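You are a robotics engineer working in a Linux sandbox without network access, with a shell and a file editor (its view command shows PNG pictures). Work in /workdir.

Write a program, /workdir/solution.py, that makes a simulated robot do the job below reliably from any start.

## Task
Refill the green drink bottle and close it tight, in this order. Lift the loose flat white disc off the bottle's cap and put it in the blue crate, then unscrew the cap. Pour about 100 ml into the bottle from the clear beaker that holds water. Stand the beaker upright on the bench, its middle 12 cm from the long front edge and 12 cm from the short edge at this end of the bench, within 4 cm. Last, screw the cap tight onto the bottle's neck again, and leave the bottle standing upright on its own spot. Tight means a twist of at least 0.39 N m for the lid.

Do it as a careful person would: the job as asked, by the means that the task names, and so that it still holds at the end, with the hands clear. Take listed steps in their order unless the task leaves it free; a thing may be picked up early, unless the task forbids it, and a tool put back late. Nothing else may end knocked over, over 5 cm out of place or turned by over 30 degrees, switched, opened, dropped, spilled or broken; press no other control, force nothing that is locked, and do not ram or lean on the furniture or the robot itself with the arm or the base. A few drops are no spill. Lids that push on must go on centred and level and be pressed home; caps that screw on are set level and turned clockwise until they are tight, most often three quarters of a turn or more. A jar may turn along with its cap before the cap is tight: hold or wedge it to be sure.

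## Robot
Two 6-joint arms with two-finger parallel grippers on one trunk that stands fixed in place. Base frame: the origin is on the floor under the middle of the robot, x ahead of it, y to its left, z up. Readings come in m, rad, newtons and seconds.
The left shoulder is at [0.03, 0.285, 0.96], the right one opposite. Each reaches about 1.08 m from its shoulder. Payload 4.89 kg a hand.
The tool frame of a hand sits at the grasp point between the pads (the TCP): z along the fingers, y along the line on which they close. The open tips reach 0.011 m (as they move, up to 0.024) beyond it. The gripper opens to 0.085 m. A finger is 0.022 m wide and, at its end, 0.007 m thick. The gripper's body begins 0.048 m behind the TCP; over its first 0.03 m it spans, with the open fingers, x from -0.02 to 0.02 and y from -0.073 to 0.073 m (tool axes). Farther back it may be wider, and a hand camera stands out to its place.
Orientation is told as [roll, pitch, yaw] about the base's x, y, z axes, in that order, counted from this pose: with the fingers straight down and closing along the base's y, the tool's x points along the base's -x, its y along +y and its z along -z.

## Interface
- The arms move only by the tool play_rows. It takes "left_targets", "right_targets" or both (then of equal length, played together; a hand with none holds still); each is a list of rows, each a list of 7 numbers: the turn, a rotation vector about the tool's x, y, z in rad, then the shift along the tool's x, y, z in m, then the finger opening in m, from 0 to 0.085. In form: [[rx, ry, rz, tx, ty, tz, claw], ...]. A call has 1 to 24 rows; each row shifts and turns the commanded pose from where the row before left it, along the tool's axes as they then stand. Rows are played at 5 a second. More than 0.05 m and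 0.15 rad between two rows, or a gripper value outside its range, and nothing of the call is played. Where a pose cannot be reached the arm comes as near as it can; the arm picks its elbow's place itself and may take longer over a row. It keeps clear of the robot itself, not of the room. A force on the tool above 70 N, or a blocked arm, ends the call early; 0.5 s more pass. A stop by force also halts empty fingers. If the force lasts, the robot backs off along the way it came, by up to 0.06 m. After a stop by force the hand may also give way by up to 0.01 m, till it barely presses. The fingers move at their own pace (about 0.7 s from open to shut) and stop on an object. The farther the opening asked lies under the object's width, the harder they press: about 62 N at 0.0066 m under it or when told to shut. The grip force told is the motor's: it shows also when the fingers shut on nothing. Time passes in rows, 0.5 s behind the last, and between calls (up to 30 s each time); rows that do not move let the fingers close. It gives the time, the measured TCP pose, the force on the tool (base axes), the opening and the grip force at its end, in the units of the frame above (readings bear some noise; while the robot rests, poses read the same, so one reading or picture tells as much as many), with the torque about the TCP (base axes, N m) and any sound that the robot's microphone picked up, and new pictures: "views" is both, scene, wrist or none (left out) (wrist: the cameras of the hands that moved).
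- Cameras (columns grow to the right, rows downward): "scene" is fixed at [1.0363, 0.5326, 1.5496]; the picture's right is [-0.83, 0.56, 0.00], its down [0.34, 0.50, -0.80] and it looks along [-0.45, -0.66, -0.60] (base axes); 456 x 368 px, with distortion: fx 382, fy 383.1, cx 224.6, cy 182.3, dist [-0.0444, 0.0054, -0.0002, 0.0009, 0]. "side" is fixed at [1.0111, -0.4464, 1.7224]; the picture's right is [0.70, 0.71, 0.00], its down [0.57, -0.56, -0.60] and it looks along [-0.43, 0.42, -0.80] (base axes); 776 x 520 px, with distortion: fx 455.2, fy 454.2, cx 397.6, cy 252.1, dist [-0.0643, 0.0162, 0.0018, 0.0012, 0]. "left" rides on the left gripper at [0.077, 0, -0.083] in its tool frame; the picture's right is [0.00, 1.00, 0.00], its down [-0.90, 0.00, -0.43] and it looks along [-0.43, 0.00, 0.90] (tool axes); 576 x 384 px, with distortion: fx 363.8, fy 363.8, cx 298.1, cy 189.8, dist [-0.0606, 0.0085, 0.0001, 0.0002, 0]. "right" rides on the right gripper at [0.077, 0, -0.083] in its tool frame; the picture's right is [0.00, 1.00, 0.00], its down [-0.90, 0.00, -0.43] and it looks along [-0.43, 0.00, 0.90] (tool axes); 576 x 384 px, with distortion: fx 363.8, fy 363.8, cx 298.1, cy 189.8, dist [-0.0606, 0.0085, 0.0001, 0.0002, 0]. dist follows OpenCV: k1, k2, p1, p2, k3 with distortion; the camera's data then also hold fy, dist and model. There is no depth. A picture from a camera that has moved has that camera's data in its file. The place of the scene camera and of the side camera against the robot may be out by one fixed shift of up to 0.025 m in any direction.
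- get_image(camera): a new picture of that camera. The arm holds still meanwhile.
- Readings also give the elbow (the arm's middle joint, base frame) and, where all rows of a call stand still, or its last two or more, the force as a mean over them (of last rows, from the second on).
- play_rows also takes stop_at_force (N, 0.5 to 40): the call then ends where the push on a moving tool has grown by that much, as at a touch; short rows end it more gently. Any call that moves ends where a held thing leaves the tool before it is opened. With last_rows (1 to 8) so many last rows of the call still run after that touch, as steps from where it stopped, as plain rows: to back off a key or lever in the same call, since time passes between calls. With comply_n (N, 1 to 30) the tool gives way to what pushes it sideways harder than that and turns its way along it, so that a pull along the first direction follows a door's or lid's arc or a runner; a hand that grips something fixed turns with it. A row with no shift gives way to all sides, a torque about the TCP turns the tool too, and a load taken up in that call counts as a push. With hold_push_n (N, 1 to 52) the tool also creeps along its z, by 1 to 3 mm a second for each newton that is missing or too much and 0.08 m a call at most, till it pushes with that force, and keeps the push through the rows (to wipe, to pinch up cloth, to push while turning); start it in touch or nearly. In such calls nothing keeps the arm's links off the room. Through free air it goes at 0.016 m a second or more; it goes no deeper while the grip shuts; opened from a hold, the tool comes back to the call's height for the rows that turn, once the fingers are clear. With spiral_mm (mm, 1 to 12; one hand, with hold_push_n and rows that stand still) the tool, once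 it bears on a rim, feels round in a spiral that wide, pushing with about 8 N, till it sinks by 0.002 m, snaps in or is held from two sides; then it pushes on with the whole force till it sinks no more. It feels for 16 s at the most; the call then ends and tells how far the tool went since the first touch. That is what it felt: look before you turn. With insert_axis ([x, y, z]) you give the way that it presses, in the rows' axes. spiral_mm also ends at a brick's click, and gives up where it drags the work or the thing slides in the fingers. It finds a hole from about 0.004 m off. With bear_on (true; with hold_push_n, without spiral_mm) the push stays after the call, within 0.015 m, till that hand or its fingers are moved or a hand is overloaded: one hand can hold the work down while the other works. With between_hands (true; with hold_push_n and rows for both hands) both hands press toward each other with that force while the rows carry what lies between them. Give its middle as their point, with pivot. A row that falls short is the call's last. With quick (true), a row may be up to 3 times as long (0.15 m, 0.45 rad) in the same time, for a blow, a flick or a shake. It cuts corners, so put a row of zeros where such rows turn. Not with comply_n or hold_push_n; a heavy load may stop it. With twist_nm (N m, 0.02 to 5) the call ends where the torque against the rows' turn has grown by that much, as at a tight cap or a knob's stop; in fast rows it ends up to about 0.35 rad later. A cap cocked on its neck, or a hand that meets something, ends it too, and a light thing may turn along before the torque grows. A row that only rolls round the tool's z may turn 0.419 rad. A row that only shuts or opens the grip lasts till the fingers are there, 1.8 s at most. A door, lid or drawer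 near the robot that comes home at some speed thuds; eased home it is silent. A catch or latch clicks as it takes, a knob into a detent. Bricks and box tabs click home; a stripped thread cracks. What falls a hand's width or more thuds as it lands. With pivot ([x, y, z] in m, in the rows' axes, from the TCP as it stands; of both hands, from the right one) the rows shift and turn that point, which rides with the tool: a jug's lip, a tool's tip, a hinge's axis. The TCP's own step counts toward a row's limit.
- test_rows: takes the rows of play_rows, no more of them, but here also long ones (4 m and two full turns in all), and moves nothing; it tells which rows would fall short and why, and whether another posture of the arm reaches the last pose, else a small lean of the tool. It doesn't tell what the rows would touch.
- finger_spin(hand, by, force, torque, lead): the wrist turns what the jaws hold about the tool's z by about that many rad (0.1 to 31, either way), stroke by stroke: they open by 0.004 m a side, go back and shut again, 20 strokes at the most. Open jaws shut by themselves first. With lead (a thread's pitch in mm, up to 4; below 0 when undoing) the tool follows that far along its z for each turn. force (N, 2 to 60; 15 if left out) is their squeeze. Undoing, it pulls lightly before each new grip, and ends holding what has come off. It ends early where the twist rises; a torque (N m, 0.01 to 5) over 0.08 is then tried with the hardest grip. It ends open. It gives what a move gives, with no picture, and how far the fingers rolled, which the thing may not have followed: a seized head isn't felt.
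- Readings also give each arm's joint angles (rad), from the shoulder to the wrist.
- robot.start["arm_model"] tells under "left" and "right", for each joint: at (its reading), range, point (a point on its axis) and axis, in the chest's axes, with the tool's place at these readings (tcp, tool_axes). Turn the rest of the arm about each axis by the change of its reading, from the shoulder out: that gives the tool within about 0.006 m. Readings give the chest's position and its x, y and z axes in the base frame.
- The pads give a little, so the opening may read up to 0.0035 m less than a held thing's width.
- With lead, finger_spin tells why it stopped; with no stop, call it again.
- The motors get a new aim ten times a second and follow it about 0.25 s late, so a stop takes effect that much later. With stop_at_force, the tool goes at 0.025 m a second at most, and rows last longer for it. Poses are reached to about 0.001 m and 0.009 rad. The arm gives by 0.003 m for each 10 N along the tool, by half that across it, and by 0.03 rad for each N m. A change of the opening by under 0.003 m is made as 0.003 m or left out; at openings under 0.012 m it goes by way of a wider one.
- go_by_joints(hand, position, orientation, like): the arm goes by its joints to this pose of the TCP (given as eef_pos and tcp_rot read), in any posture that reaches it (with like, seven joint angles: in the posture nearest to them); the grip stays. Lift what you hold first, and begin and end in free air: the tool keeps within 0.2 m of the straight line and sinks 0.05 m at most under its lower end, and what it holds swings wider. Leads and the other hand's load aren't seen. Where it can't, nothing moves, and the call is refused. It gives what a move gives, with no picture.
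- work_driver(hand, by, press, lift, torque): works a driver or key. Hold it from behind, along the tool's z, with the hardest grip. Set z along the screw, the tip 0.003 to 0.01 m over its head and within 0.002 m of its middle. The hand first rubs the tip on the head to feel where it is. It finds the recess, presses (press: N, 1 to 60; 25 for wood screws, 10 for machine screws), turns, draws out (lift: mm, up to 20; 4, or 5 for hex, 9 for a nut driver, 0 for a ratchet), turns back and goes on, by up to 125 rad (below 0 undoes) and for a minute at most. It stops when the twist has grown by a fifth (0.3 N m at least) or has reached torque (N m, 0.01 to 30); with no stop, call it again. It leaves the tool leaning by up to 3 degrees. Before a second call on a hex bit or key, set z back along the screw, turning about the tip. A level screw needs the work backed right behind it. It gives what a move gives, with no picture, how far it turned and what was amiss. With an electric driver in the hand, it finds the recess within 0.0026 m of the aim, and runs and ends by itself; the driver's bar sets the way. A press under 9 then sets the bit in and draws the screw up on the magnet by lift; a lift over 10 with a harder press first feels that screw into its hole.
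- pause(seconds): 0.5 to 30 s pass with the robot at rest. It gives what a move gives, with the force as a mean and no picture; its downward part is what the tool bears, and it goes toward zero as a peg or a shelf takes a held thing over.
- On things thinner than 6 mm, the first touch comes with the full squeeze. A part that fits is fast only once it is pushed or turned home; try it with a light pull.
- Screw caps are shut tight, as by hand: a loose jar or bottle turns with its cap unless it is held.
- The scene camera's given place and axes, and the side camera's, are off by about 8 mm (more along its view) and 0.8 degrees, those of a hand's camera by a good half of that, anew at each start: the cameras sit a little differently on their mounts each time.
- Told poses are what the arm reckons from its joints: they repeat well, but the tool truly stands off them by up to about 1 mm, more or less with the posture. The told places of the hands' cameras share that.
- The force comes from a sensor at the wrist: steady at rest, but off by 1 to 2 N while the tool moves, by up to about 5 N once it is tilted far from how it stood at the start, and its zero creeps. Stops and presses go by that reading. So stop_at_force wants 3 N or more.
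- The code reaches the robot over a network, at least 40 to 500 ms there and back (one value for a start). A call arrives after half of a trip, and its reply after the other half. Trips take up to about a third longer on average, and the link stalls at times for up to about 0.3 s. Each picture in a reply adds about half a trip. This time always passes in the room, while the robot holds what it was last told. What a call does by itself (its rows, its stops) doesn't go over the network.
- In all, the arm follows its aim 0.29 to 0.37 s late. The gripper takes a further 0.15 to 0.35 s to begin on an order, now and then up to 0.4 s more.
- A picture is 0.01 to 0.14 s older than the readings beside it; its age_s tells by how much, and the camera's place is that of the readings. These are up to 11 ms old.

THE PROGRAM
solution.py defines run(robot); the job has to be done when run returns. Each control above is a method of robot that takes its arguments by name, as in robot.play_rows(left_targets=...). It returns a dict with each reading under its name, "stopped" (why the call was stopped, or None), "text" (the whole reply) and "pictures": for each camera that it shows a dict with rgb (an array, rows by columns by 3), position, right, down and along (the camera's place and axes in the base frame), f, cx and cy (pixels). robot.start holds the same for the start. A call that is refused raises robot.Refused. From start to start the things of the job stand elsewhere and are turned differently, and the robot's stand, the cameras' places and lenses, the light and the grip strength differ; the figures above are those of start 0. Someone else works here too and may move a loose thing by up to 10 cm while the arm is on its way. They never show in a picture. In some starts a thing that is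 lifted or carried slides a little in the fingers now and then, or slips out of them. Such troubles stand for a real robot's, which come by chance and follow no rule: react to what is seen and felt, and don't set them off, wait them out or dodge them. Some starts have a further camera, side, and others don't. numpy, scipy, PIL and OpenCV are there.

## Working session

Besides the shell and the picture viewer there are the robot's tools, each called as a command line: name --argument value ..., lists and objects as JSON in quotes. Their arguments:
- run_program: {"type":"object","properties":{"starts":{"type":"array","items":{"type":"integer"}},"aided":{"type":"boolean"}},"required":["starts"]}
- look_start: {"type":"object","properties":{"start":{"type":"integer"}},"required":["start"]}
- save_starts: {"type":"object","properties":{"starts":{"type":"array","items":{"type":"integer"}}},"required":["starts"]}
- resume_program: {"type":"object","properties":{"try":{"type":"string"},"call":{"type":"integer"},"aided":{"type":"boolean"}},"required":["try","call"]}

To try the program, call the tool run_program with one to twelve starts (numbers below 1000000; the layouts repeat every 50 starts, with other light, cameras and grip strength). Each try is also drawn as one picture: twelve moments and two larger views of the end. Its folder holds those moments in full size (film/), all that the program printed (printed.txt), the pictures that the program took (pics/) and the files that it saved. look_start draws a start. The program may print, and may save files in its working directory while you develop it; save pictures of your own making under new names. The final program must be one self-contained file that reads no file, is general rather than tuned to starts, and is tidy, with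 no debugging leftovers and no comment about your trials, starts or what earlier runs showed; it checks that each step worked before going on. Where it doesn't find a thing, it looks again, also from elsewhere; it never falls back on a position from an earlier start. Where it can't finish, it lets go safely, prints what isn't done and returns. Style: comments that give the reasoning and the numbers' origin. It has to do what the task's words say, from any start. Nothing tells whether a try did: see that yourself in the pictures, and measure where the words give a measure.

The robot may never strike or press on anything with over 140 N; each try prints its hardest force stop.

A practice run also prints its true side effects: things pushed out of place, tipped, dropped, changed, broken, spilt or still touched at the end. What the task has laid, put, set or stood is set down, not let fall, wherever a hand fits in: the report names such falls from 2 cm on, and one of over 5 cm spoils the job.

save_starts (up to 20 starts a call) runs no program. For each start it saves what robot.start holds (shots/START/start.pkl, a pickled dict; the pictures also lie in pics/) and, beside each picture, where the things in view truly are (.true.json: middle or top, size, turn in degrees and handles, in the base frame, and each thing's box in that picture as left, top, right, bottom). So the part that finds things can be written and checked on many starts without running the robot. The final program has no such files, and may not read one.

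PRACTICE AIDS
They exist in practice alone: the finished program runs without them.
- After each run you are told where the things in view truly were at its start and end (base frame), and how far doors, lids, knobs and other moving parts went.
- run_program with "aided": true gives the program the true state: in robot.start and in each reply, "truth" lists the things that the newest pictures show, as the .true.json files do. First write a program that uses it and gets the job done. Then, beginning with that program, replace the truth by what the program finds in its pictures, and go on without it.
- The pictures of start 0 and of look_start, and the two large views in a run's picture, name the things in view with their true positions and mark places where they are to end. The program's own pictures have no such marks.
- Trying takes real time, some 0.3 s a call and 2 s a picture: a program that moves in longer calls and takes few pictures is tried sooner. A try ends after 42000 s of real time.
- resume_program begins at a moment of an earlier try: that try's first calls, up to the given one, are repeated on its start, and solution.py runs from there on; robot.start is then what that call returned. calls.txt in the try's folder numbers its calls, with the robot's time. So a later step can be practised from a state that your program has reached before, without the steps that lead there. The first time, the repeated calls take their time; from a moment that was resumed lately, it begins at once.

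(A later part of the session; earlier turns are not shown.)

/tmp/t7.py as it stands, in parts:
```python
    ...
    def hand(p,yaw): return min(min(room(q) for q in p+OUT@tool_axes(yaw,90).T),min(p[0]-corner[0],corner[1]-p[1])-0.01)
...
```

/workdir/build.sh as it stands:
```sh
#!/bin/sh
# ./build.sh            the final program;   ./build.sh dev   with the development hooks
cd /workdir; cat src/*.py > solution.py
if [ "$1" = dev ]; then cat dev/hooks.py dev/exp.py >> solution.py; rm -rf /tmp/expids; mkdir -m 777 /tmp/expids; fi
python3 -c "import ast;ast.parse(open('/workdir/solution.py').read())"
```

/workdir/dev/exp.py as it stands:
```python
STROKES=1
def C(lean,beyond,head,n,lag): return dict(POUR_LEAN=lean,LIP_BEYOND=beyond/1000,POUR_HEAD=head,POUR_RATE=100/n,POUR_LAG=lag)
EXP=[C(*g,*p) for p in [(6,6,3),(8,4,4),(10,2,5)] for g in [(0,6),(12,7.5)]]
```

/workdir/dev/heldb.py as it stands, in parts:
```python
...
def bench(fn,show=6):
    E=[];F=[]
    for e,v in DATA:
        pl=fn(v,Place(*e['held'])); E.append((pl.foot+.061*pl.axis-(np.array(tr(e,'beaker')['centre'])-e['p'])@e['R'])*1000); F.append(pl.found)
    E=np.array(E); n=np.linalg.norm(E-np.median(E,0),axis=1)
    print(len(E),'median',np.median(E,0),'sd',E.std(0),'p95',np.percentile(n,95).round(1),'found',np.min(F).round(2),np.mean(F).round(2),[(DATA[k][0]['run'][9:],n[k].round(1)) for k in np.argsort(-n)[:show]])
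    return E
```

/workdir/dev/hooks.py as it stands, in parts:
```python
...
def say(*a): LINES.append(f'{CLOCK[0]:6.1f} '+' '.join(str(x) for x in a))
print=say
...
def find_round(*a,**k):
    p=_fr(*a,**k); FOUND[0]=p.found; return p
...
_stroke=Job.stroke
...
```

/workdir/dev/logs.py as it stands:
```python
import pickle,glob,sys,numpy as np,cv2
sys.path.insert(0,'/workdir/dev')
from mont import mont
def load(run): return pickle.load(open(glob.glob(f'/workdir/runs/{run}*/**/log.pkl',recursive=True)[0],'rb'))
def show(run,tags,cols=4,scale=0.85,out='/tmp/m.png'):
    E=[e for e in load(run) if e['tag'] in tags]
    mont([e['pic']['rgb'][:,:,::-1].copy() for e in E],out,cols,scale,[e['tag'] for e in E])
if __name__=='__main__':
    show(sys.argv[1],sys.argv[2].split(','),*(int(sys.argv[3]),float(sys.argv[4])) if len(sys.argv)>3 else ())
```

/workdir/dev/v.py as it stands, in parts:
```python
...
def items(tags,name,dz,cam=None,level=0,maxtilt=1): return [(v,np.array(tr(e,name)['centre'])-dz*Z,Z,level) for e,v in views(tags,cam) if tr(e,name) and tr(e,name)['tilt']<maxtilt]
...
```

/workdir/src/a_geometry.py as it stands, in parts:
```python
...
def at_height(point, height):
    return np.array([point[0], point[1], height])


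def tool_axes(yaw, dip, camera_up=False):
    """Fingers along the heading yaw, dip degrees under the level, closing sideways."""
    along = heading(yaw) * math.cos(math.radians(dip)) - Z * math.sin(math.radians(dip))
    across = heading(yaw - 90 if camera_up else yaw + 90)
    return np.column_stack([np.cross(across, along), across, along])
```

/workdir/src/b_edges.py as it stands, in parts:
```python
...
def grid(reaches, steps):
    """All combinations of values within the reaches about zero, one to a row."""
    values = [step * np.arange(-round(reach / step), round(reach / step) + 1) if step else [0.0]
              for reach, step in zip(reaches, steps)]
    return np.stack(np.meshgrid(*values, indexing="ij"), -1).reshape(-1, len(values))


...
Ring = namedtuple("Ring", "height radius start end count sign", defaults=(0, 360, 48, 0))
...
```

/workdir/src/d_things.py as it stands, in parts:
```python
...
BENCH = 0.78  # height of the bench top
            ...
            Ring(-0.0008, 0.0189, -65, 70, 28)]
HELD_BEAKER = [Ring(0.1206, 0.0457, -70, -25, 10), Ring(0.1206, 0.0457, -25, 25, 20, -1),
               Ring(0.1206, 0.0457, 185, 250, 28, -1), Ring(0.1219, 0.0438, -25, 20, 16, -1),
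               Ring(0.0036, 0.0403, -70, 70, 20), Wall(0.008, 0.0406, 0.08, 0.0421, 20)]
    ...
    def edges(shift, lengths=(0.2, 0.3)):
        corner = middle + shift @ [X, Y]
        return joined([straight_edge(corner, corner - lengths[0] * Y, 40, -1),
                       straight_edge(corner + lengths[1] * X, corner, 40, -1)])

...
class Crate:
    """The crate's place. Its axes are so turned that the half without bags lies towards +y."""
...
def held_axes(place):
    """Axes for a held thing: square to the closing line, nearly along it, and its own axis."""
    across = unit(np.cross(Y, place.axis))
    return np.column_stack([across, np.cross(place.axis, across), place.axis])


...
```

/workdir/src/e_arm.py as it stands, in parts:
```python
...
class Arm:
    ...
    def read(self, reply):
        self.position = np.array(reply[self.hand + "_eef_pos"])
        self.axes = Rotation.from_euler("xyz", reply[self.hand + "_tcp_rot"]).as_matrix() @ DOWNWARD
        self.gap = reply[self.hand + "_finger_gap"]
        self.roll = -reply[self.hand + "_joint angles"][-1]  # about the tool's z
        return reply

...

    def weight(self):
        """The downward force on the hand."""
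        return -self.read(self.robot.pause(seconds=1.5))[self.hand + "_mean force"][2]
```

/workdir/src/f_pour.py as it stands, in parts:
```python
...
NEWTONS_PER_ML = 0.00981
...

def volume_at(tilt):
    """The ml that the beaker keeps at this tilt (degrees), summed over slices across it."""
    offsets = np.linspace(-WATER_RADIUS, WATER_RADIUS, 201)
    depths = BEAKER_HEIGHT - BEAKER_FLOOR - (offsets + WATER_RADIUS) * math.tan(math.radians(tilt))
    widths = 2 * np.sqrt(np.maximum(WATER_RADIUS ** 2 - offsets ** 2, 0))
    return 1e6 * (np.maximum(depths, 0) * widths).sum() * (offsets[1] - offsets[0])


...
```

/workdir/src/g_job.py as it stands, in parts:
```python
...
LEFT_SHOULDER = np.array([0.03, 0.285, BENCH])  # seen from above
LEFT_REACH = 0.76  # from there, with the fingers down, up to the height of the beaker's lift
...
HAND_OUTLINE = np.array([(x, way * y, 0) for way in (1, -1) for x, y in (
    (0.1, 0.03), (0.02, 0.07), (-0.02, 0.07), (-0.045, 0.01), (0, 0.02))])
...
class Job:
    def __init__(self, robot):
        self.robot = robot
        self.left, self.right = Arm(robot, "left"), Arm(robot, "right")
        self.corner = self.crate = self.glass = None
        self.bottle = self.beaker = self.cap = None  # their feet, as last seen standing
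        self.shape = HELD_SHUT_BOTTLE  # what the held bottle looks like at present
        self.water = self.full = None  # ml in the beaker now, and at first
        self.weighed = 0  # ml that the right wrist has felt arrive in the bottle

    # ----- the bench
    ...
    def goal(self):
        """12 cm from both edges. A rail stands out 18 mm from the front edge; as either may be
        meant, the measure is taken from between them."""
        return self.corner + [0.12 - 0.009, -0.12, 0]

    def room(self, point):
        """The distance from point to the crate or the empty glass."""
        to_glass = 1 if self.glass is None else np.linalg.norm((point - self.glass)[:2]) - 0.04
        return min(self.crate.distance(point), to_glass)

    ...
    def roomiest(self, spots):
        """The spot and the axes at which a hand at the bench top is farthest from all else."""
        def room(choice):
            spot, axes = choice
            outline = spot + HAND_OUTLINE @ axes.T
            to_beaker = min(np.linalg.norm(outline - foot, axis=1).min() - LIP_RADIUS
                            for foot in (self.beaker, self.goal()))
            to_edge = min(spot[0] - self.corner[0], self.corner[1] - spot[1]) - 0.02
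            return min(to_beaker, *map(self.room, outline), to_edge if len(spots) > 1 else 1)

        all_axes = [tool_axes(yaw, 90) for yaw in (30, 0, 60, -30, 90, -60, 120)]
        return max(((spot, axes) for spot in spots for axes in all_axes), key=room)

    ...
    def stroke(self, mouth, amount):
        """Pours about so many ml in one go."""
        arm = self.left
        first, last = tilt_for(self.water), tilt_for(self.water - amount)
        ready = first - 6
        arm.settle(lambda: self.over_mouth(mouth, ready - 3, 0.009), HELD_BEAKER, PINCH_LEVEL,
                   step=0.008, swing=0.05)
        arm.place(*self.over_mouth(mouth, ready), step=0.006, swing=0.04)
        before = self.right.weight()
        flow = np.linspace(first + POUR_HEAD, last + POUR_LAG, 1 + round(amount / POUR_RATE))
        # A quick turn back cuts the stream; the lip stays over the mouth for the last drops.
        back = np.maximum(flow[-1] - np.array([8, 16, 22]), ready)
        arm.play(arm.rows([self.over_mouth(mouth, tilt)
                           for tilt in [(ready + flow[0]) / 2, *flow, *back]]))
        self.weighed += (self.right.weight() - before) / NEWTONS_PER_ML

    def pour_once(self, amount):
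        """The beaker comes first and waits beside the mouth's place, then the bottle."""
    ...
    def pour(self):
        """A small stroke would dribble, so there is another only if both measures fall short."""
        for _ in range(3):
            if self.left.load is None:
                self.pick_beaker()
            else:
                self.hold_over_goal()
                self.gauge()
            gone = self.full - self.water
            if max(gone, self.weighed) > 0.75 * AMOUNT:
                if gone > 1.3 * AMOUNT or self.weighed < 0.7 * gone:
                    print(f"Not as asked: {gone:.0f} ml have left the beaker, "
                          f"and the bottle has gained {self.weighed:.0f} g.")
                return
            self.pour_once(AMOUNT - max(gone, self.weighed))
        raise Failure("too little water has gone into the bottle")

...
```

```bash
cd /workdir && cat src/b_edges.py src/c_camera.py dev/hooks.py dev/heldb.py dev/v.py
```

```text
# ---------------------------------------------------------------------------------------------
# Pictures. Everything is found the same way: the known edges of a thing are projected into the
# picture, tried at many places (search), and then drawn onto the edges seen there (fit).
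# ---------------------------------------------------------------------------------------------

BLACK = 12  # grey values under this are mostly grain
CLEAR_SLOPE = 0.04  # an edge is clear where the brightness changes by this share in a pixel
EDGE_NOISE = 0.4  # pixels


class View:
    """A picture with the lens and the pose of its camera (axes: right, down, along)."""

    def __init__(self, picture, position, axes):
        self.position, self.axes = position, axes
        self.focal = np.array([picture["f"], picture.get("fy", picture["f"])])
        self.centre = np.array([picture["cx"], picture["cy"]])
        self.distortion = np.array(picture.get("dist", np.zeros(5)), float)
        self.rgb = cv2.GaussianBlur(np.asarray(picture["rgb"], np.float32), (0, 0), 0.6)
        self.blurred_slopes = {}
        self.free = np.ones(self.rgb.shape[:2], np.float32)  # 0 where something is in the way

    def placed(self, position, axes):
        """The same picture from another pose."""
        view = copy.copy(self)
        view.position, view.axes = position, axes
        return view

    def slopes(self, blur):
        """Slopes along columns and rows, scaled so that a step is as strong at any blur. They
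        are taken of the logarithm, where an edge is as strong in dim light as in bright light."""
        if blur not in self.blurred_slopes:
            image = cv2.GaussianBlur(np.log(self.rgb + BLACK), (0, 0), blur)
            scale = math.hypot(blur, 1) / math.hypot(1, 1) / 8
            self.blurred_slopes[blur] = [cv2.Sobel(image, -1, k, 1 - k) * scale for k in (1, 0)]
        return self.blurred_slopes[blur]

    def project(self, points):
        local = (points - self.position) @ self.axes
        flat = np.clip(local[..., :2] / np.maximum(local[..., 2:], 1e-3), -1.5, 1.5)
        x, y = flat[..., 0], flat[..., 1]
        k1, k2, p1, p2, k3 = self.distortion
        r2 = x * x + y * y
        gain = 1 + r2 * (k1 + r2 * (k2 + r2 * k3))
        bent = np.stack([x * gain + 2 * p1 * x * y + p2 * (r2 + 2 * x * x),
                         y * gain + 2 * p2 * x * y + p1 * (r2 + 2 * y * y)], -1)
        return bent * self.focal + self.centre

    def on_level(self, pixel, height):
        """Roughly where a pixel's line of sight meets a level."""
        ray = self.axes @ np.append((pixel - self.centre) / self.focal, 1)
        return self.position + ray * (height - self.position[2]) / ray[2]

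    def hide(self, corners):
        """Leaves out of all searches what lies behind the convex body with these corners."""
        cv2.fillConvexPoly(self.free, cv2.convexHull(self.project(corners).astype(np.int32)), 0)
        return self

    def shows(self, pixels):
        size = np.array(self.rgb.shape[1::-1])
        inside = np.all((pixels >= 3) & (pixels <= size - 4), -1)
        return inside & (sample(self.free, pixels) > 0.5)

    def trace(self, edges):
        """The pixels of edges, and unit steps across them, to their right in the picture."""
        pixels = self.project(edges.points)
        along = unit(self.project(edges.points + 1e-4 * edges.tangents) - pixels + 1e-12)
        return pixels, np.stack([-along[..., 1], along[..., 0]], -1)


def sample(image, pixels):
    grid = pixels.astype(np.float32).reshape(len(pixels), -1, 2)
    values = cv2.remap(image, grid, None, cv2.INTER_LINEAR, borderMode=cv2.BORDER_REPLICATE)
    return values.reshape(pixels.shape[:-1] + image.shape[2:])


# Points on a thing's edges, with their tangents. A sign is 1 where the picture is brighter to the
# edge's right, -1 where it is darker there, and 0 where that depends on the background.
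Edges = namedtuple("Edges", "points tangents signs")


def joined(parts):
    points, tangents, signs = zip(*parts)
    return Edges(np.concatenate(points, -2), np.concatenate(tangents, -2), np.concatenate(signs))


def straight_edge(start, end, count, sign=0):
    points = np.linspace(start, end, count, axis=-2)
    tangents = np.broadcast_to(unit(end - start)[..., None, :], points.shape)
    return Edges(points, tangents, np.full(count, sign))


def contrast(slopes, signs):
    """How well slopes across edges, in three colours, agree with the edges' signs."""
    return np.where(signs == 0, np.sqrt((slopes ** 2).mean(-1)), signs * slopes.mean(-1))


def edge_score(view, edges, full, blur=1):
    """The share of the edges, 0 to 1, that the picture bears out; a slope of full counts as 1."""
    pixels, across = view.trace(edges)
    by_column, by_row = (sample(image, pixels) for image in view.slopes(blur))
    cos, sin = across[..., :1].astype(np.float32), across[..., 1:].astype(np.float32)
    crossing, running = by_column * cos + by_row * sin, by_row * cos - by_column * sin
    # A true edge adds up over neighbouring points and has no slope along itself; clutter has.
    crossing = (crossing[..., :-2, :] + crossing[..., 1:-1, :] + crossing[..., 2:, :]) / 3
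    votes = contrast(crossing, edges.signs[1:-1]) - contrast(running[..., 1:-1, :], 0)
    votes = np.clip(votes / full, -0.5, 1)
    shown = view.shows(pixels[..., 1:-1, :])
    return (votes * shown).sum(-1) / np.maximum(shown.sum(-1), 0.6 * shown.shape[-1])


def grid(reaches, steps):
    """All combinations of values within the reaches about zero, one to a row."""
    values = [step * np.arange(-round(reach / step), round(reach / step) + 1) if step else [0.0]
              for reach, step in zip(reaches, steps)]
    return np.stack(np.meshgrid(*values, indexing="ij"), -1).reshape(-1, len(values))


def search(score, reaches, steps, blur, keep=20):
    """The values within the reaches that score(values, blur) rates best. A coarse grid is tried
    on the picture blurred by so many pixels, then ever finer ones round the best so far."""
    candidates, steps = grid(reaches, steps), np.array(steps, float)
    while True:
        scores = np.concatenate([score(candidates[k:k + 1000], max(blur, 1))
                                 for k in range(0, len(candidates), 1000)])
        best = candidates[np.argsort(-scores)[:keep]]
        if blur < 1:
            return best[0]
        blur, steps = blur / 2, steps / 2
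        candidates = np.unique((best[:, None] + grid(steps, steps)).reshape(-1, len(steps))
                               .round(9), axis=0)


def nearest_edges(view, edges, reach):
    """For each point, the strongest edge within reach pixels: its pixel, direction and weight."""
    pixels, across = view.trace(edges)
    along = np.stack([across[:, 1], -across[:, 0]], -1)
    steps = np.arange(-reach - 1.5, reach + 1.51, 0.5)
    profile = np.mean([sample(view.rgb, (pixels + k * along)[:, None]
                              + steps[:, None] * across[:, None]) for k in range(-2, 3)], 0)
    slopes = (profile[:, 4:] - profile[:, :-4]) / (profile.mean(1, keepdims=True) + BLACK) / 2
    strength, steps = contrast(slopes, edges.signs[:, None]), steps[2:-2]
    before, peak, after = strength[:, :-2], strength[:, 1:-1], strength[:, 2:]
    is_peak = (peak >= before) & (peak >= after) & (peak > 0)
    best = np.argmax(is_peak * peak * np.exp(-0.5 * (steps[1:-1] / reach) ** 2), 1)
    before, peak, after, is_peak = (a[np.arange(len(best)), best]
                                    for a in (before, peak, after, is_peak))
    offsets = steps[best + 1] + 0.25 * (before - after) / np.minimum(before - 2 * peak + after, -1e-9)
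    weights = np.clip(peak / CLEAR_SLOPE, 0, 1) * is_peak * view.shows(pixels)
    return pixels + (offsets * is_peak)[:, None] * across, across, weights


def fit(model, guess, spread, reaches=(3, 2, 1.5)):
    """Fits the values that model(values), a view and edges, depends on. They keep within about
    spread of zero. Gives them and the share of the shown edges that were found."""
    values, spread = np.array(guess, float), np.array(spread, float)
    for reach in reaches:
        found, across, weights = nearest_edges(*model(values), reach)

        def misses(values):
            view, edges = model(values)
            return ((view.project(edges.points) - found) * across).sum(1)

        values = least_squares(
            lambda v: np.r_[misses(v) * weights / EDGE_NOISE, v / spread],
            values, loss="soft_l1", x_scale=spread).x
    view, edges = model(values)
    shown = view.shows(view.project(edges.points))
    hits = (np.abs(misses(values)) < 1) & (weights > 0.2)
    return values, hits.sum() / max(shown.sum(), 0.5 * len(shown))


# A round thing is told by rings about its axis and by the outlines of its walls. A ring's arc
# is counted in degrees from the side that faces the camera. Sign 1: brighter outside.
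Ring = namedtuple("Ring", "height radius start end count sign", defaults=(0, 360, 48, 0))
Wall = namedtuple("Wall", "low low_radius high high_radius count sign", defaults=(12, 0))


def round_edges(shape, origin, axis, eye):
    """The edges of a round thing as seen from eye; origin and axis may hold many poses."""
    origin, axis = (a[..., None, :] for a in np.broadcast_arrays(origin, axis))
    eye_height = ((eye - origin) * axis).sum(-1, keepdims=True)
    towards = eye - origin - eye_height * axis + 1e-9
    eye_distance = np.linalg.norm(towards, axis=-1, keepdims=True)
    front = towards / eye_distance
    side = np.cross(axis, front)
    parts = []
    for part in shape:
        if isinstance(part, Ring):
            angles = np.radians(np.linspace(part.start, part.end, part.count, False))[:, None]
            spokes = np.cos(angles) * front + np.sin(angles) * side
            parts.append(Edges(origin + part.height * axis + part.radius * spokes,
                               np.cross(axis, spokes), np.full(part.count, part.sign)))
            continue
        # The outline is where the line of sight grazes the wall.
        flare = (part.high_radius - part.low_radius) / (part.high - part.low)
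        cos = np.clip((part.low_radius + flare * (eye_height - part.low)) / eye_distance, -1, 1)
        for way in (1, -1):
            spoke = cos * front + way * np.sqrt(1 - cos ** 2) * side
            ends = [(origin + height * axis + radius * spoke)[..., 0, :] for height, radius
                    in ((part.low, part.low_radius), (part.high, part.high_radius))]
            parts.append(straight_edge(*ends[::way], part.count, part.sign))
    return joined(parts)


# Where a round thing is: the middle of its foot, its axis, and the share of its edges found.
Place = namedtuple("Place", "foot axis found", defaults=(Z, 0))


def find_round(view, shape, origin, reaches, steps, spread, axes=np.eye(3), level=0, full=0.04,
               staying=0):
    """Looks for a round thing whose axis runs near the third of the axes and passes origin, level
    above its foot. Reaches, steps and spread hold five values each: the shifts along the axes,
    and the leans towards the first two. A value as large as its spread costs a score of staying."""
    def posed(values):
        axis = unit(axes[:, 2] + values[..., 3:] @ axes[:, :2].T)
        return origin + values[..., :3] @ axes.T - level * axis, axis

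    def edges(values):
        return round_edges(shape, *posed(values), view.position)

    def score(values, blur):
        return (edge_score(view, edges(values), full, blur)
                - staying * np.linalg.norm(values / spread, axis=-1))

    step_in_pixels = max(steps[:3]) * view.focal[0] / np.linalg.norm(origin - view.position)
    guess = search(score, reaches, steps, 2 ** round(math.log2(step_in_pixels / 2.5)))
    values, found = fit(lambda values: (view, edges(values)), guess, spread)
    return Place(*posed(values), found)


# ---------------------------------------------------------------------------------------------
# Hand cameras. A camera sits some millimetres off its told place, more than a cap on a neck
# allows. It always sees its own fingers, though, so its true place is taken from them.
# ---------------------------------------------------------------------------------------------

CAMERA_AT = np.array([0.0769, 0, -0.0835])  # as told, in the tool frame
CAMERA_AXES = turn(Y * -math.asin(0.4302)) @ np.column_stack([Y, -X, Z])
CAMERA_SPREAD = [0.004] * 3 + [0.005] * 3  # m and rad, by the robot's description
# Edges of the fully open finger on the +y side (mm, tool frame): from, to, points, sign.
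FINGER_EDGES = [((11.4, 45.1, 7.3), (11.4, 48.6, 7.3), 6, -1),
                ((11.8, 48.7, 6.8), (11.8, 48.7, -0.2), 8, -1),
                ((-6.0, 42.8, 11.0), (7.0, 42.8, 11.0), 10, -1),
                ((-9.9, 42.3, -17.0), (-9.9, 42.3, 2.8), 14, -1),
                ((11.9, 48.8, -4.0), (11.9, 48.8, -24.4), 10, 1),
                ((12.0, 43.8, -24.4), (12.0, 43.8, 4.8), 14, 1),
                ((11.6, 48.6, -26.9), (11.6, 45.1, -26.9), 6, 1)]


def find_mount(picture):
    """The camera's true place and axes in the tool frame, from a picture of the open fingers."""
    told = View(picture, CAMERA_AT, CAMERA_AXES)
    fingers = joined([straight_edge(np.multiply(start, scale), np.multiply(end, scale), count,
                                    sign * way)
                      for way in (1, -1) for scale in [np.array([1, way, 1]) / 1000]
                      for start, end, count, sign in FINGER_EDGES])
    shift = search(lambda shifts, blur: edge_score(
        told, fingers._replace(points=fingers.points - shifts[:, None]), 0.1, blur),
        [0.014, 0.012, 0.02], [0.002, 0.002, 0.002], blur=2)

    def mount(error):
        return CAMERA_AT + error[:3], turn(error[3:]) @ CAMERA_AXES

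    error, found = fit(lambda error: (told.placed(*mount(error)), fingers),
                       np.r_[shift, 0, 0, 0], CAMERA_SPREAD, reaches=(4, 2.5, 1.5))
    return mount(error) if found > 0.7 else None


def hand_view(picture, mount, gap):
    """A hand camera's picture as a view in the base frame; in_tool is the same in the tool frame."""
    view = View(picture, *mount)
    tip = 0.024 - 0.013 * (gap / 0.085) ** 2  # the tips swing forward as they close
    inner = gap / 2 - 0.001
    for way in (1, -1):
        pad = [(x, y, z) for x in (-0.012, 0.013) for y in (inner, inner + 0.009)
               for z in (tip + 0.001, tip - 0.04)]
        links = [(x, y, z) for x in (-0.012, 0.016) for y, z in (
            (inner + 0.004, tip - 0.022), (inner + 0.018, tip - 0.04), (inner + 0.04, -0.05),
            (0.012 + 0.3 * inner, -0.05), (inner, tip - 0.04))]
        for part in (pad, links):
            view.hide(np.array(part) * [1, way, 1])
    told_axes = np.column_stack([picture["right"], picture["down"], picture["along"]])
    axes = Rotation.from_matrix(told_axes @ CAMERA_AXES.T).as_matrix()
    tcp = np.array(picture["position"]) - axes @ CAMERA_AT
    in_base = view.placed(tcp + axes @ mount[0], axes @ mount[1])
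    in_base.in_tool = view
    return in_base


# ---- development hooks
import pickle,os,traceback,sys
np.set_printoptions(precision=1,suppress=True,linewidth=200)
LOG=[]; LINES=[]; CLOCK=[0]
def say(*a): LINES.append(f'{CLOCK[0]:6.1f} '+' '.join(str(x) for x in a))
print=say
def _things(r): 
    t=r.get('truth'); return [] if t is None else t['things'] if isinstance(t,dict) else t
def _who():
    f=sys._getframe(2); n=[]
    while f:
        if isinstance(f.f_locals.get('self'),Job) and f.f_code.co_name not in('work','with_left','with_right'): n.append(f.f_code.co_name)
        f=f.f_back
    return '/'.join(n[::-1])
NAMES={'disc':('plastic lid',.074,.0055),'bottle':('drink bottle',.064,.1125),'cap':('lid',.038,.008),'beaker':('beaker',.092,.061)}
def _true(key):
    n,s,dz=NAMES[key]
    for t in LOG[-1]['truth']:
        if t['name']==n and abs(t['size'][0]-s)<.003: return t,dz
    return None,dz
class Spy:
    def __init__(s,robot): s._r=robot; s.start=robot.start; s.Refused=robot.Refused
    def __getattr__(s,k):
        def call(**kw):
            r=getattr(s._r,k)(**kw)
            if 'clock' in r: CLOCK[0]=r['clock']
            h='right' if 'right_targets' in kw or kw.get('hand')=='right' else 'left'
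            if r.get('stopped') or 'hold_push_n' in kw or k=='finger_spin': say('  ',_who(),k,{a:b for a,b in kw.items() if 'targets' not in a and a!='views'},str(r.get('stopped'))[:60],'p',np.array(r[h+'_eef_pos'])*1000,'F',r[h+'_ft_force'],'M',r[h+'_moment'][2],r.get('fingers rolled',''))
            for l in r.get('text','').split('\n'):
                if 'sound' in l or 'heard' in l or 'spiral' in l: say('   SOUND',l[:150])
            if k=='get_image': LOG.append(dict(tag=_who(),cam=kw['camera'],pic=r['pictures'][kw['camera']],truth=_things(r),clock=CLOCK[0]))
            return r
        return call
_look=Arm.look
def look(s):
    v=_look(s); LOG[-1].update(p=s.position,R=s.axes,gap=s.gap,hand=s.hand,held=s.held and tuple(s.held),load=s.load); return v
Arm.look=look
_measure=Arm.measure
def measure(s,shape,level):
    old=s.held; ok=_measure(s,shape,level); t,dz=_true(s.load)
    say('   held',LOG[-1]['tag'],s.load,round(s.held.found,2),'moved',(s.held.foot+level*s.held.axis-old.foot-level*old.axis)*1000,np.degrees(s.held.axis-old.axis),*(('err',(s.load_at(dz)-t['centre'])*1000,'tilt',round(math.degrees(math.acos(min(1,(s.axes@s.held.axis)[2]))),1),t['tilt']) if t else ())); return ok
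Arm.measure=measure
_fs=find_standing
def find_standing(view,shape,near,reach,least):
    r=_fs(view,shape,near,reach,least); nm=[k for k,v in globals().items() if v is shape and k.isupper()][0]
    key={'DISC':'disc','COVERED_BOTTLE':'bottle','BOTTLE':'bottle','LABEL':'bottle','CAP':'cap','CAP_TOP':'cap','BEAKER':'beaker'}.get(nm); t,dz=_true(key) if key else (None,0)
    say('   find',LOG[-1]['tag'],nm,None if r is None else (r+dz*Z-t['centre'])*1000 if t else r*1000,round(FOUND[0],2)); return r
FOUND=[0]; _fr=find_round
def find_round(*a,**k):
    p=_fr(*a,**k); FOUND[0]=p.found; return p
STROKES=0
class Done(Exception): pass
_stroke=Job.stroke
def stroke(s,mouth,amount):
    w=s.weighed; _stroke(s,mouth,amount); say('STROKE weighed',round(s.weighed-w),'of',round(amount),'water',round(s.water),'onset',round(tilt_for(s.water),1))
    s.right.look()
Job.stroke=stroke
_pour=Job.pour
def pour(s):
    _pour(s); say('POURED gone',round(s.full-s.water),'weighed',round(s.weighed))
    if STROKES:
        s.left.move(s.left.position+0.15*Z); s.right.move(s.right.position+[0,0,0.01]); s.robot.get_image(camera='scene'); raise Done()
Job.pour=pour
_cl=cap_lift
def cap_lift(*a):
    r=_cl(*a); say('   cap_lift',r and round(r*1000,1)); return r
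_fc=find_crate
def find_crate(*a):
    r=_fc(*a); t=[t for t in LOG[-1]['truth'] if t['name']=='sample crate']
    say('   crate',LOG[-1]['tag'],r and ((r.middle-t[0]['centre'])[:2]*1000 if t else r.middle*1000),r and round(bearing(r.axes[:,0])),t and t[0]['yaw']); return r
_fk=find_corner
def find_corner(*a):
    r=_fk(*a); say('   corner',None if r is None else r*1000); return r
def exp_id():
    for i in range(100):
        try: os.mkdir(f'/tmp/expids/{i}'); return i
        except FileExistsError: pass
_run=run
def run(robot):
    import builtins
    if EXP: k=exp_id(); globals().update(EXP[k%len(EXP)]); say('EXP',k,EXP[k%len(EXP)])
    for c,p in robot.start['pictures'].items(): LOG.append(dict(tag='start',cam=c,pic=p,truth=_things(robot.start),gap=.085))
    try: _run(Spy(robot))
    except Done: pass
    except Exception: say('CRASH',traceback.format_exc())
    pickle.dump(LOG,open('log.pkl','wb')); open('log.txt','w').write('\n'.join(LINES)+'\n')
    builtins.print('\n'.join(l[:200] for l in LINES if not l[7:].startswith('  ')))
exec(open('/workdir/dev/v.py').read())
RS=[os.path.basename(d) for d in sorted(glob.glob('/workdir/runs/02[1367]_*'))]
DATA=[]
for r in RS:
    L,M=run_data(r)
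    for e in L:
        if e['cam']=='left' and e.get('load')=='beaker' and tr(e,'beaker'):
            e['run']=r; DATA.append((e,hand_view(e['pic'],M['left'],e['gap'])))
def bench(fn,show=6):
    E=[];F=[]
    for e,v in DATA:
        pl=fn(v,Place(*e['held'])); E.append((pl.foot+.061*pl.axis-(np.array(tr(e,'beaker')['centre'])-e['p'])@e['R'])*1000); F.append(pl.found)
    E=np.array(E); n=np.linalg.norm(E-np.median(E,0),axis=1)
    print(len(E),'median',np.median(E,0),'sd',E.std(0),'p95',np.percentile(n,95).round(1),'found',np.min(F).round(2),np.mean(F).round(2),[(DATA[k][0]['run'][9:],n[k].round(1)) for k in np.argsort(-n)[:show]])
    return E
import sys,pickle,glob,os,time; sys.path.insert(0,'/workdir/dev')
for f in sorted(glob.glob('/workdir/src/[a-d]_*.py')): exec(compile(open(f).read(),f,'exec'))
from mont import mont
from logs import load
np.set_printoptions(precision=2,suppress=True,linewidth=200)
RUNS=['017_start19','017_start33','017_start44']+[f'018_start{k}' for k in (0,1,2,3,4,5,6,7,8,9,10,12)]
def loadrun(r):
    return pickle.load(open(glob.glob(f'/workdir/runs/{r}/**/log.pkl',recursive=True)[0],'rb'))
_C={}
def run_data(r):
    if r not in _C:
        L=loadrun(r); f=f'/tmp/mount_{r}.pkl'
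        if not os.path.exists(f): pickle.dump({e['cam']:find_mount(e['pic']) for e in L if e['tag']=='start' and e['cam'] in('left','right')},open(f,'wb'))
        _C[r]=L,pickle.load(open(f,'rb'))
    return _C[r]
SIZES={'plastic lid':0.074,'lid':0.038}
def tr(e,name):
    for t in e['truth']:
        if t['name']==name and abs(t['size'][0]-SIZES.get(name,t['size'][0]))<0.002: return t
def views(tags,cam=None,runs=None):
    for r in runs or RUNS:
        L,M=run_data(r)
        for e in L:
            if e['tag'] in tags.split(',') and e['cam'] in M and cam in (None,e['cam']):
                e['run']=r; yield e,hand_view(e['pic'],M[e['cam']],e['gap'])
def draw(v,edges=None,scale=2,crop=True,gamma=0.7,pad=25,rgb=None):
    im=cv2.resize((255*(np.clip(v.rgb,0,255)[:,:,::-1]/255.)**gamma).astype(np.uint8),None,fx=scale,fy=scale,interpolation=cv2.INTER_CUBIC)
    if edges is None: return im
    px=v.project(edges.points)
    for uv,ok in zip(px,v.shows(px)): cv2.circle(im,tuple(((uv+.5)*scale).astype(int)),1,(0,0,255) if ok else (255,0,0),-1)
    if crop:
        a=np.maximum((px.min(0)-pad)*scale,0).astype(int); b=((px.max(0)+pad)*scale).astype(int); im=im[a[1]:b[1],a[0]:b[0]]
    return im
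def ringmap(items,h0,h1,r1,px=0.00025,r0=0.0):
    H=np.arange(h1,h0,-px); Rr=np.arange(r0,r1,px); out=np.zeros((len(H),len(Rr),3))
    for v,o,ax in items:
        for c,arcs in enumerate([[(-40,40)],[(60,120),(-120,-60)],[(140,220)]]):
            e=round_edges([Ring(0,1,a,b,12//len(arcs)) for a,b in arcs],o,ax,v.position); sp=e.points-o
            P=o+H[:,None,None,None]*ax+Rr[None,:,None,None]*sp
            p,n=v.trace(Edges(P,e.tangents,None)); p=p.reshape(len(H),-1,2); n=n.reshape(len(H),-1,2)
            s=sum(sample(v.slopes(1)[k],p)*n[...,k,None] for k in (0,1))
            s=np.clip(np.sqrt((s**2).mean(-1))/0.06,0,1)*v.shows(p); out[:,:,c]+=s.reshape(len(H),len(Rr),-1).mean(-1)
    im=(255*np.clip(out/len(items),0,1)**1.5).astype(np.uint8)[:,:,::-1].copy(); im=cv2.resize(im,None,fx=2,fy=2)
    for h in np.arange(math.ceil(h0*100)/100,h1,0.01):
        y=int((h1-h)/px*2); im[y,::4]=255; cv2.putText(im,f'{h*1000:.0f}',(0,y-2),0,0.35,(255,255,255))
    for r in np.arange(0.01,r1,0.01): im[::4,max(0,int((r-r0)/px*2))]=255
    return im
def tune(shape,items,spread,rounds=4,prior=0.001,verbose=True):
    """items: (view, foot, axis); refines ring sizes with poses held near the truth"""
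    shape=list(shape); Q=[np.zeros(5) for _ in items]; S0=list(shape)
    def frame(ax):
        a=unit(np.cross(ax,[.3,.5,.1])); return np.column_stack([a,np.cross(ax,a),ax])
    def ed(sh,it,q):
        v,o,ax=it[:3]; F=frame(ax); lv=it[3] if len(it)>3 else 0; a=unit(ax+F[:,:2]@q[3:]); return round_edges(sh,o+lv*ax+F@q[:3]-lv*a,a,v.position)
    def upd(p,d): return p._replace(height=p.height+d[0],radius=p.radius+d[1]) if isinstance(p,Ring) else p._replace(low_radius=p.low_radius+d[0],high_radius=p.high_radius+d[1])
    D=np.zeros((len(shape),2))
    for k,it in enumerate(items):
        F=frame(it[2]); P=find_round(it[0],shape,it[1]+it[3]*it[2],[.002]*3+[.0]*2,[.001]*3+[.015]*2,spread,F,it[3]); Q[k]=np.r_[F.T@(P.foot+it[3]*(P.axis-it[2])-it[1]),(F.T@P.axis)[:2]]
    for rd in range(rounds):
        Q=[fit(lambda q:(it[0],ed(shape,it,q)),q,spread,(3,2) if rd==0 else (2,))[0] for it,q in zip(items,Q)]
        M=[nearest_edges(it[0],ed(shape,it,q),4 if rd==0 else 2) for it,q in zip(items,Q)]
        Qc=np.array(Q)-np.median(Q,0); k=0; rep=[]
        for j,p in enumerate(S0):
            n=p.count*(1 if isinstance(p,Ring) else 2); sl=slice(k,k+n); k+=n
            def r(d,QQ=Qc): return np.array([((it[0].project(ed([upd(p,d)],it,q).points)-m[0][sl])*m[1][sl]).sum(1) for it,q,m in zip(items,QQ,M)])
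            W=np.array([m[2][sl] for m in M]); sh=np.array([it[0].shows(m[0][sl]) for it,m in zip(items,M)])
            if rd<rounds-1: D[j]=least_squares(lambda d:np.r_[(r(d)*W).ravel()/.4/math.sqrt(len(items)),d/prior],D[j],loss='soft_l1',x_scale=1e-3).x; shape[j]=upd(p,D[j])
            else:
                R=r(D[j],Q); hit=(abs(R)<1)&(W>.2); per=hit.sum(1)/np.maximum(sh.sum(1),1)
                print('  ',type(p).__name__,np.round([x*1000 for x in shape[j][:2 if isinstance(p,Ring) else 4]],1),shape[j][2 if isinstance(p,Ring) else 4:],'shown %.2f hit %.2f (min %.2f) w %.2f'%(sh.mean(),hit.sum()/max(sh.sum(),1),per.min(),W.sum()/max(sh.sum(),1)),''.join(str(min(9,int(10*x))) for x in hit.mean(0)))
        if rd<rounds-1: Q=list(Qc)
    print('  pose sd',np.std(Q,0)*1000,'max',np.abs(Q).max(0)*1000)
    return [draw(it[0],ed(shape,it,q)) for it,q in zip(items,Q)]
def items(tags,name,dz,cam=None,level=0,maxtilt=1): return [(v,np.array(tr(e,name)['centre'])-dz*Z,Z,level) for e,v in views(tags,cam) if tr(e,name) and tr(e,name)['tilt']<maxtilt]
def shots(cam,n=50):
    import json
    for s in range(n):
        st=pickle.load(open(f'/workdir/shots/{s}/start.pkl','rb')); p=st['pictures'][cam]; T=[]
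        for f in glob.glob(f'/workdir/shots/{s}/**/*.true.json',recursive=True):
            j=json.load(open(f)); T+=j['things'] if isinstance(j,dict) else j
        yield dict(truth=T,run=s),hand_view(p,find_mount(p),0.085)
```

```bash
cd /workdir && cat > /tmp/hb.py <<'EOF'
exec(open('/workdir/dev/heldb.py').read())
def fh(shape,full):
    def f(view,expected):
        level=0.11
        return find_round(view.in_tool, shape, expected.foot + level * expected.axis,
                      [0.014, 0, 0.012, 0.27, 0], [0.002, 0.002, 0.002, 0.03, 0.02],
                      [0.01, 0.0015, 0.01, 0.15, 0.02], held_axes(expected), level, staying=0.06, full=full)
    return f
for name,shape,full in [('arc0 .04',HELD_BEAKER[:3]+[Ring(0.1206,0.0457,250,290,14)]+HELD_BEAKER[3:],0.04),
                        ('arc0 .06',HELD_BEAKER[:3]+[Ring(0.1206,0.0457,250,290,14)]+HELD_BEAKER[3:],0.06),
                        ('arc- .06',HELD_BEAKER[:3]+[Ring(0.1206,0.0457,250,290,14,-1)]+HELD_BEAKER[3:],0.06),
                        ('none .06',HELD_BEAKER,0.06)]:
    print(name,end=' '); bench(fh(shape,full)); sys.stdout.flush()
EOF
timeout 570 python3 /tmp/hb.py
```

```text
arc0 .04 133 median [-0.09 -0.02  0.06] sd [0.54 0.5  0.55] p95 1.7 found 0.66 0.8 [('7', np.float64(2.8)), ('23', np.float64(2.1)), ('23', np.float64(2.1)), ('11', np.float64(1.8)), ('11', np.float64(1.8)), ('31', np.float64(1.8))]
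arc0 .06 133 median [-0.05 -0.03  0.04] sd [0.54 0.5  0.54] p95 1.7 found 0.66 0.8 [('7', np.float64(2.9)), ('23', np.float64(2.1)), ('23', np.float64(2.1)), ('11', np.float64(1.8)), ('23', np.float64(1.7)), ('11', np.float64(1.7))]
arc- .06 133 median [-0.09 -0.09  0.04] sd [0.54 0.49 0.55] p95 1.7 found 0.66 0.8 [('7', np.float64(2.9)), ('23', np.float64(2.1)), ('23', np.float64(2.1)), ('11', np.float64(1.8)), ('11', np.float64(1.7)), ('11', np.float64(1.7))]
none .06 133 median [-0.06 -0.02  0.06] sd [0.55 0.49 0.91] p95 2.1 found 0.61 0.81 [('20', np.float64(6.6)), ('9', np.float64(3.7)), ('7', np.float64(2.9)), ('3', np.float64(2.8)), ('20', np.float64(2.6)), ('20', np.float64(2.2))]
```

```bash
cd /workdir && python3 - <<'EOF'
import re
def sub(f,a,b,n=1):
    s=open(f).read(); assert s.count(a)>=1,(f,a); open(f,'w').write(s.replace(a,b) if n==0 else s.replace(a,b,n))
sub('src/d_things.py','''HELD_BEAKER = [Ring(0.1206, 0.0457, -70, -25, 10), Ring(0.1206, 0.0457, -25, 25, 20, -1),
               Ring(0.1206, 0.0457, 185, 250, 28, -1), Ring(0.1219, 0.0438, -25, 20, 16, -1),''',
'''HELD_BEAKER = [Ring(0.1206, 0.0457, 185, 250, 28, -1), Ring(0.1206, 0.0457, 250, 335, 24),
               Ring(0.1206, 0.0457, -25, 25, 20, -1), Ring(0.1219, 0.0438, -25, 20, 16, -1),''')
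sub('src/e_arm.py','''

    def weight(self):
        """The downward force on the hand."""
        return -self.read(self.robot.pause(seconds=1.5))[self.hand + "_mean force"][2]
''','\n')
s=open('src/f_pour.py').read()
head=s[:s.index('def volume_at')]
new='''

# ---------------------------------------------------------------------------------------------
# Pouring. A degree of tilt frees about 10 ml, so the amount is set by the tilt, from the level
# seen in the beaker, and then checked on that level. A slow trickle would cling to the wall and
# miss the mouth, so the water goes in one short stroke that runs ahead of the level.
# ---------------------------------------------------------------------------------------------

AMOUNT = 100  # ml
BEAKER_FLOOR = 0.004
LIP_RADIUS = 0.046
NECK_RADIUS = 0.015
POUR_LEAN = 12  # degrees: the bottle leans towards the beaker, so the lip can come close
POUR_HEAD = 6  # degrees past the first overflow: the stream leaves the lip, and fits the mouth
POUR_LAG = 3.5  # degrees past the final level, as the water needs time to run off
POUR_RATE = 12.5  # ml for each row: what the lip passes at that head
LIP_BEYOND = 0.0063  # the lip stands past the mouth's middle, as the stream bends back under it
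LIP_HEIGHT = 0.006  # over the mouth: three times what the two measured places may be off by


'''
open('src/f_pour.py','w').write(new+s[len(head):])
sub('src/g_job.py','''        self.weighed = 0  # ml that the right wrist has felt arrive in the bottle
''','')
sub('src/g_job.py','''        before = self.right.weight()
''','')
sub('src/g_job.py','''        self.weighed += (self.right.weight() - before) / NEWTONS_PER_ML
''','')
sub('src/g_job.py','''        """A small stroke would dribble, so there is another only if both measures fall short."""''',
'''        """A small stroke would dribble, so there is another only if a quarter or more is missing."""''')
sub('src/g_job.py','''            if max(gone, self.weighed) > 0.75 * AMOUNT:
                if gone > 1.3 * AMOUNT or self.weighed < 0.7 * gone:
                    print(f"Not as asked: {gone:.0f} ml have left the beaker, "
                          f"and the bottle has gained {self.weighed:.0f} g.")
                return
            self.pour_once(AMOUNT - max(gone, self.weighed))''','''            if gone > 1.25 * AMOUNT:
                print(f"Not as asked: {gone:.0f} ml have left the beaker.")
            if gone > 0.75 * AMOUNT:
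                return
            self.pour_once(AMOUNT - gone)''')
sub('dev/hooks.py','''    w=s.weighed; _stroke(s,mouth,amount); say('STROKE weighed',round(s.weighed-w),'of',round(amount),''','''    _stroke(s,mouth,amount); say('STROKE of',round(amount),''')
sub('dev/hooks.py',''',round(s.full-s.water),'weighed',round(s.weighed))''',''',round(s.full-s.water))''')
EOF
echo "EXP=[]" > dev/exp.py; tail -n 8 src/e_arm.py; ls runs | tail -n 30 | tr '\n' ' '; grep -n "slipped" -B12 -A3 runs/02[3-7]_start35/log.txt | cut -c1-220 | head -50
```

```text
        return self.position + self.axes @ (self.held.foot + level * self.held.axis)

    def carrying(self, level, point, axes, axis=Z):
        """The pose, close to axes, that brings the load's point at this level to point and sets
        the load's axis along axis."""
        now = axes @ self.held.axis
        axes = turn(unit(np.cross(now, axis) + 1e-12) * math.acos(min(now @ axis, 1))) @ axes
        return point - axes @ (self.held.foot + level * self.held.axis), axes
023_start22 023_start4 023_start9 024_start11 024_start23 024_start27 024_start3 024_start31 024_start33 024_start35 024_start41 024_start43 024_start5 024_start6 024_start9 025_start11 026_start27 026_start9 027_start11 027_start23 027_start3 027_start31 027_start33 027_start35 027_start41 027_start43 027_start5 027_start6 027_start77 027_start9 runs/027_start35/log.txt-11-  44.6    disc_to_crate/lay_disc play_rows {'stop_at_force': 5} stopped in row 15 (right hand): the force on the tool change p [ 608.3 -165.1  807.7] F [-0.1, -0.2, 0.1] M 0.0 
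runs/027_start35/log.txt-12-  52.1    crate disc_to_crate [-2.1 -0.2] 75 -105.0
runs/027_start35/log.txt-13-  52.1    find disc_to_crate DISC [-0.   0.   0.5] 0.98
runs/027_start35/log.txt-14-  58.9    find pick_bottle BOTTLE [-0.4  0.8  0.8] 0.96
runs/027_start35/log.txt-15-  61.9    find pick_bottle BOTTLE [-0.5  1.  -0.1] 0.95
runs/027_start35/log.txt-16-  63.9    find pick_bottle BOTTLE [-0.4  1.  -0. ] 0.88
runs/027_start35/log.txt-17-  80.8    held unscrew/present_bottle bottle 0.89 moved [0.2 0.1 0.7] [0.  0.  0.1] err [-0.9  0.3 -0.4] tilt 0.2 0
runs/027_start35/log.txt-18-  80.8    cap_lift -0.1
runs/027_start35/log.txt-19-  84.3    find unscrew CAP_TOP [ 0.1 -0.1 -0.9] 0.9
runs/027_start35/log.txt-20- 122.8    unscrew/<genexpr>/spin finger_spin {'hand': 'left', 'by': -12, 'force': 40, 'lead': -4} it has come off its thread and is still held p [ 581.5  100.6 1169.6] F [-0.7, 0.5, -0.3] M -0
runs/027_start35/log.txt-21- 138.2    lay_cap play_rows {} stopped in row 13 (left hand): the held thing left the tool; p [ 768.3  206.5 1079.9] F [-0.6, 0.1, 0.8] M -0.01 
runs/027_start35/log.txt-22- 138.2    SOUND heard: thud
runs/027_start35/log.txt:23: 138.2 Trying again: the cap has slipped out of the fingers.
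runs/027_start35/log.txt-24- 139.8    SOUND heard: thud, thud
runs/027_start35/log.txt-25- 145.2    find pour/pick_beaker/locate_beaker GLASS [890.   70.9 780. ] 0.99
runs/027_start35/log.txt-26- 145.2    find pour/pick_beaker/locate_beaker BEAKER [ 0.9  0.  -0. ] 0.85
```

```bash
cd /workdir && python3 - <<'EOF'
import json,glob
for f in sorted(glob.glob('/workdir/shots/35/**/*.true.json',recursive=True))[:1]:
    j=json.load(open(f)); 
    print(j.keys() if isinstance(j,dict) else '')
    for t in (j['things'] if isinstance(j,dict) else j): print({k:v for k,v in t.items() if k!='box'})
EOF
grep -h corner runs/02[1-7]_*/log.txt | awk '{print $3,$4,$5}' | head -40 | tr '\n' ';'
```

```text
dict_keys(['time_s', 'things'])
{'name': 'plastic lid', 'centre': [0.91, -0.115, 1.014], 'size': [0.074, 0.074, 0.011], 'yaw': -90.0, 'tilt': 0, 'foot_top_z': [1.008, 1.019]}
{'name': 'sample crate', 'centre': [0.659, -0.208, 0.83], 'size': [0.225, 0.3, 0.1], 'yaw': -105.0, 'tilt': 0, 'foot_top_z': [0.78, 0.88]}
{'name': 'drink bottle', 'centre': [0.91, -0.115, 0.892], 'size': [0.064, 0.064, 0.225], 'yaw': -35.0, 'tilt': 0, 'foot_top_z': [0.78, 1.005]}
{'name': 'beaker', 'centre': [0.766, 0.029, 0.841], 'size': [0.092, 0.09, 0.122], 'yaw': -168.0, 'tilt': 0, 'foot_top_z': [0.78, 0.902]}
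{'name': 'lab bench', 'centre': [0.977, -1.615, 0.39], 'size': [3.77, 0.966, 0.78], 'yaw': -90.0, 'tilt': 0, 'foot_top_z': [0.0, 0.78]}
[509.7 317.3 780.;[558.6 315.7 780.;[506.2 316.9 780.;[509.1 316. 780.;[557.6 317.2 780.;[507.1 265.9 780.;[509.7 317.2 780.;[507.1 319.1 780.;None  ;[456.7 365. 780.;[557.2 366.4 780.;None  ;[457.2 367.3 780.;[507.6 366. 780.;[509.2 317.2 780.;[555.9 366.2 780.;[557.5 267.5 780.;[558. 366.5 780.;[558.6 315.9 780.;[507.1 266. 780.;[509.9 317. 780.;None  ;[459.6 268. 780.;[506.6 266.5 780.;[507.7 316.1 780.;[559.5 266.8 780.;None  ;[456.5 315.4 780.;[508.6 267.2 780.;[507.8 314.5 780.;None  ;[457.1 268.3 780.;[506.2 316.7 780.;None  ;[458.7 266.8 780.;[507. 265.9 780.;[506.7 266.8 780.;[507. 265.9 780.;[509.8 317.1 780.;None  ;
```

```bash
cd /workdir && cat > /tmp/spot.py <<'EOF'
import json,glob
for f in sorted(glob.glob('/workdir/src/*.py')): exec(compile(open(f).read(),f,'exec'))
np.set_printoptions(precision=3,suppress=True)
def layout(s):
    T=[]
    for f in glob.glob(f'/workdir/shots/{s}/**/*.true.json',recursive=True): T+=json.load(open(f))['things']
    g=lambda n:[t for t in T if t['name']==n][0]
    j=Job.__new__(Job); c=g('sample crate'); j.crate=Crate(*c['centre'][:2],math.radians(c['yaw']))
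    j.bottle=at_height(g('drink bottle')['centre'],BENCH); j.glass=j.bottle+[-0.02,0.185,0]
    j.beaker=at_height([t for t in T if t['name']=='beaker' and abs(t['size'][0]-.092)<.003][0]['centre'],BENCH)
    b=g('lab bench'); j.corner=np.array([b['centre'][0]-0.966/2+0.014,b['centre'][1]+3.77/2-0.003,BENCH]); return j
if __name__=='__main__':
  for w in (1,0.5,0.33,0.25):
    R=[]
    for s in range(50):
        j=layout(s)
        spots=j.corner+[0.2,-0.2,0]+grid([0.16,0.16,0],[0.02,0.02,0])
        spots=[p for p in spots if j.room(p)>0.05 and np.linalg.norm(p-LEFT_SHOULDER)<LEFT_REACH]
        def parts(c):
            spot,axes=c; o=spot+HAND_OUTLINE@axes.T
            tb=min(np.linalg.norm(o-f,axis=1).min()-LIP_RADIUS for f in (j.beaker,j.goal()))
            return min(tb,*map(j.room,o)),min(spot[0]-j.corner[0],j.corner[1]-spot[1])
        A=[tool_axes(y,90) for y in (30,0,60,-30,90,-60,120)]
        P=[parts((p,a)) for p in spots for a in A]
        R.append(max(P,key=lambda p:min(p[0],(p[1]-0.02)*w)))
    R=np.array(R); print(w,'room',np.percentile(R[:,0],[0,10,50]),'edge',np.percentile(R[:,1],[0,10,50,90]))
EOF
python3 /tmp/spot.py
```

```text
1 room [0.015 0.018 0.038] edge [0.04 0.04 0.08 0.24]
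0.5 room [0.011 0.015 0.033] edge [0.04 0.06 0.14 0.24]
0.33 room [0.007 0.012 0.033] edge [0.04 0.06 0.14 0.24]
0.25 room [0.006 0.011 0.032] edge [0.04 0.08 0.16 0.24]
```

```bash
cd /workdir && python3 - <<'EOF'
def sub(f,a,b,n=1):
    s=open(f).read(); assert s.count(a)>=1,(f,a); open(f,'w').write(s.replace(a,b,n))
sub('src/g_job.py','''        """The spot and the axes at which a hand at the bench top is farthest from all else."""''',
'''        """The spot and the axes at which a hand at the bench top is farthest from all else.
        A cap may roll, so it keeps three times as far from the bench's edges."""''')
sub('src/g_job.py','''self.corner[1] - spot[1]) - 0.02''','''self.corner[1] - spot[1]) / 3''')
EOF
./build.sh dev
```

```text
(no output)
```

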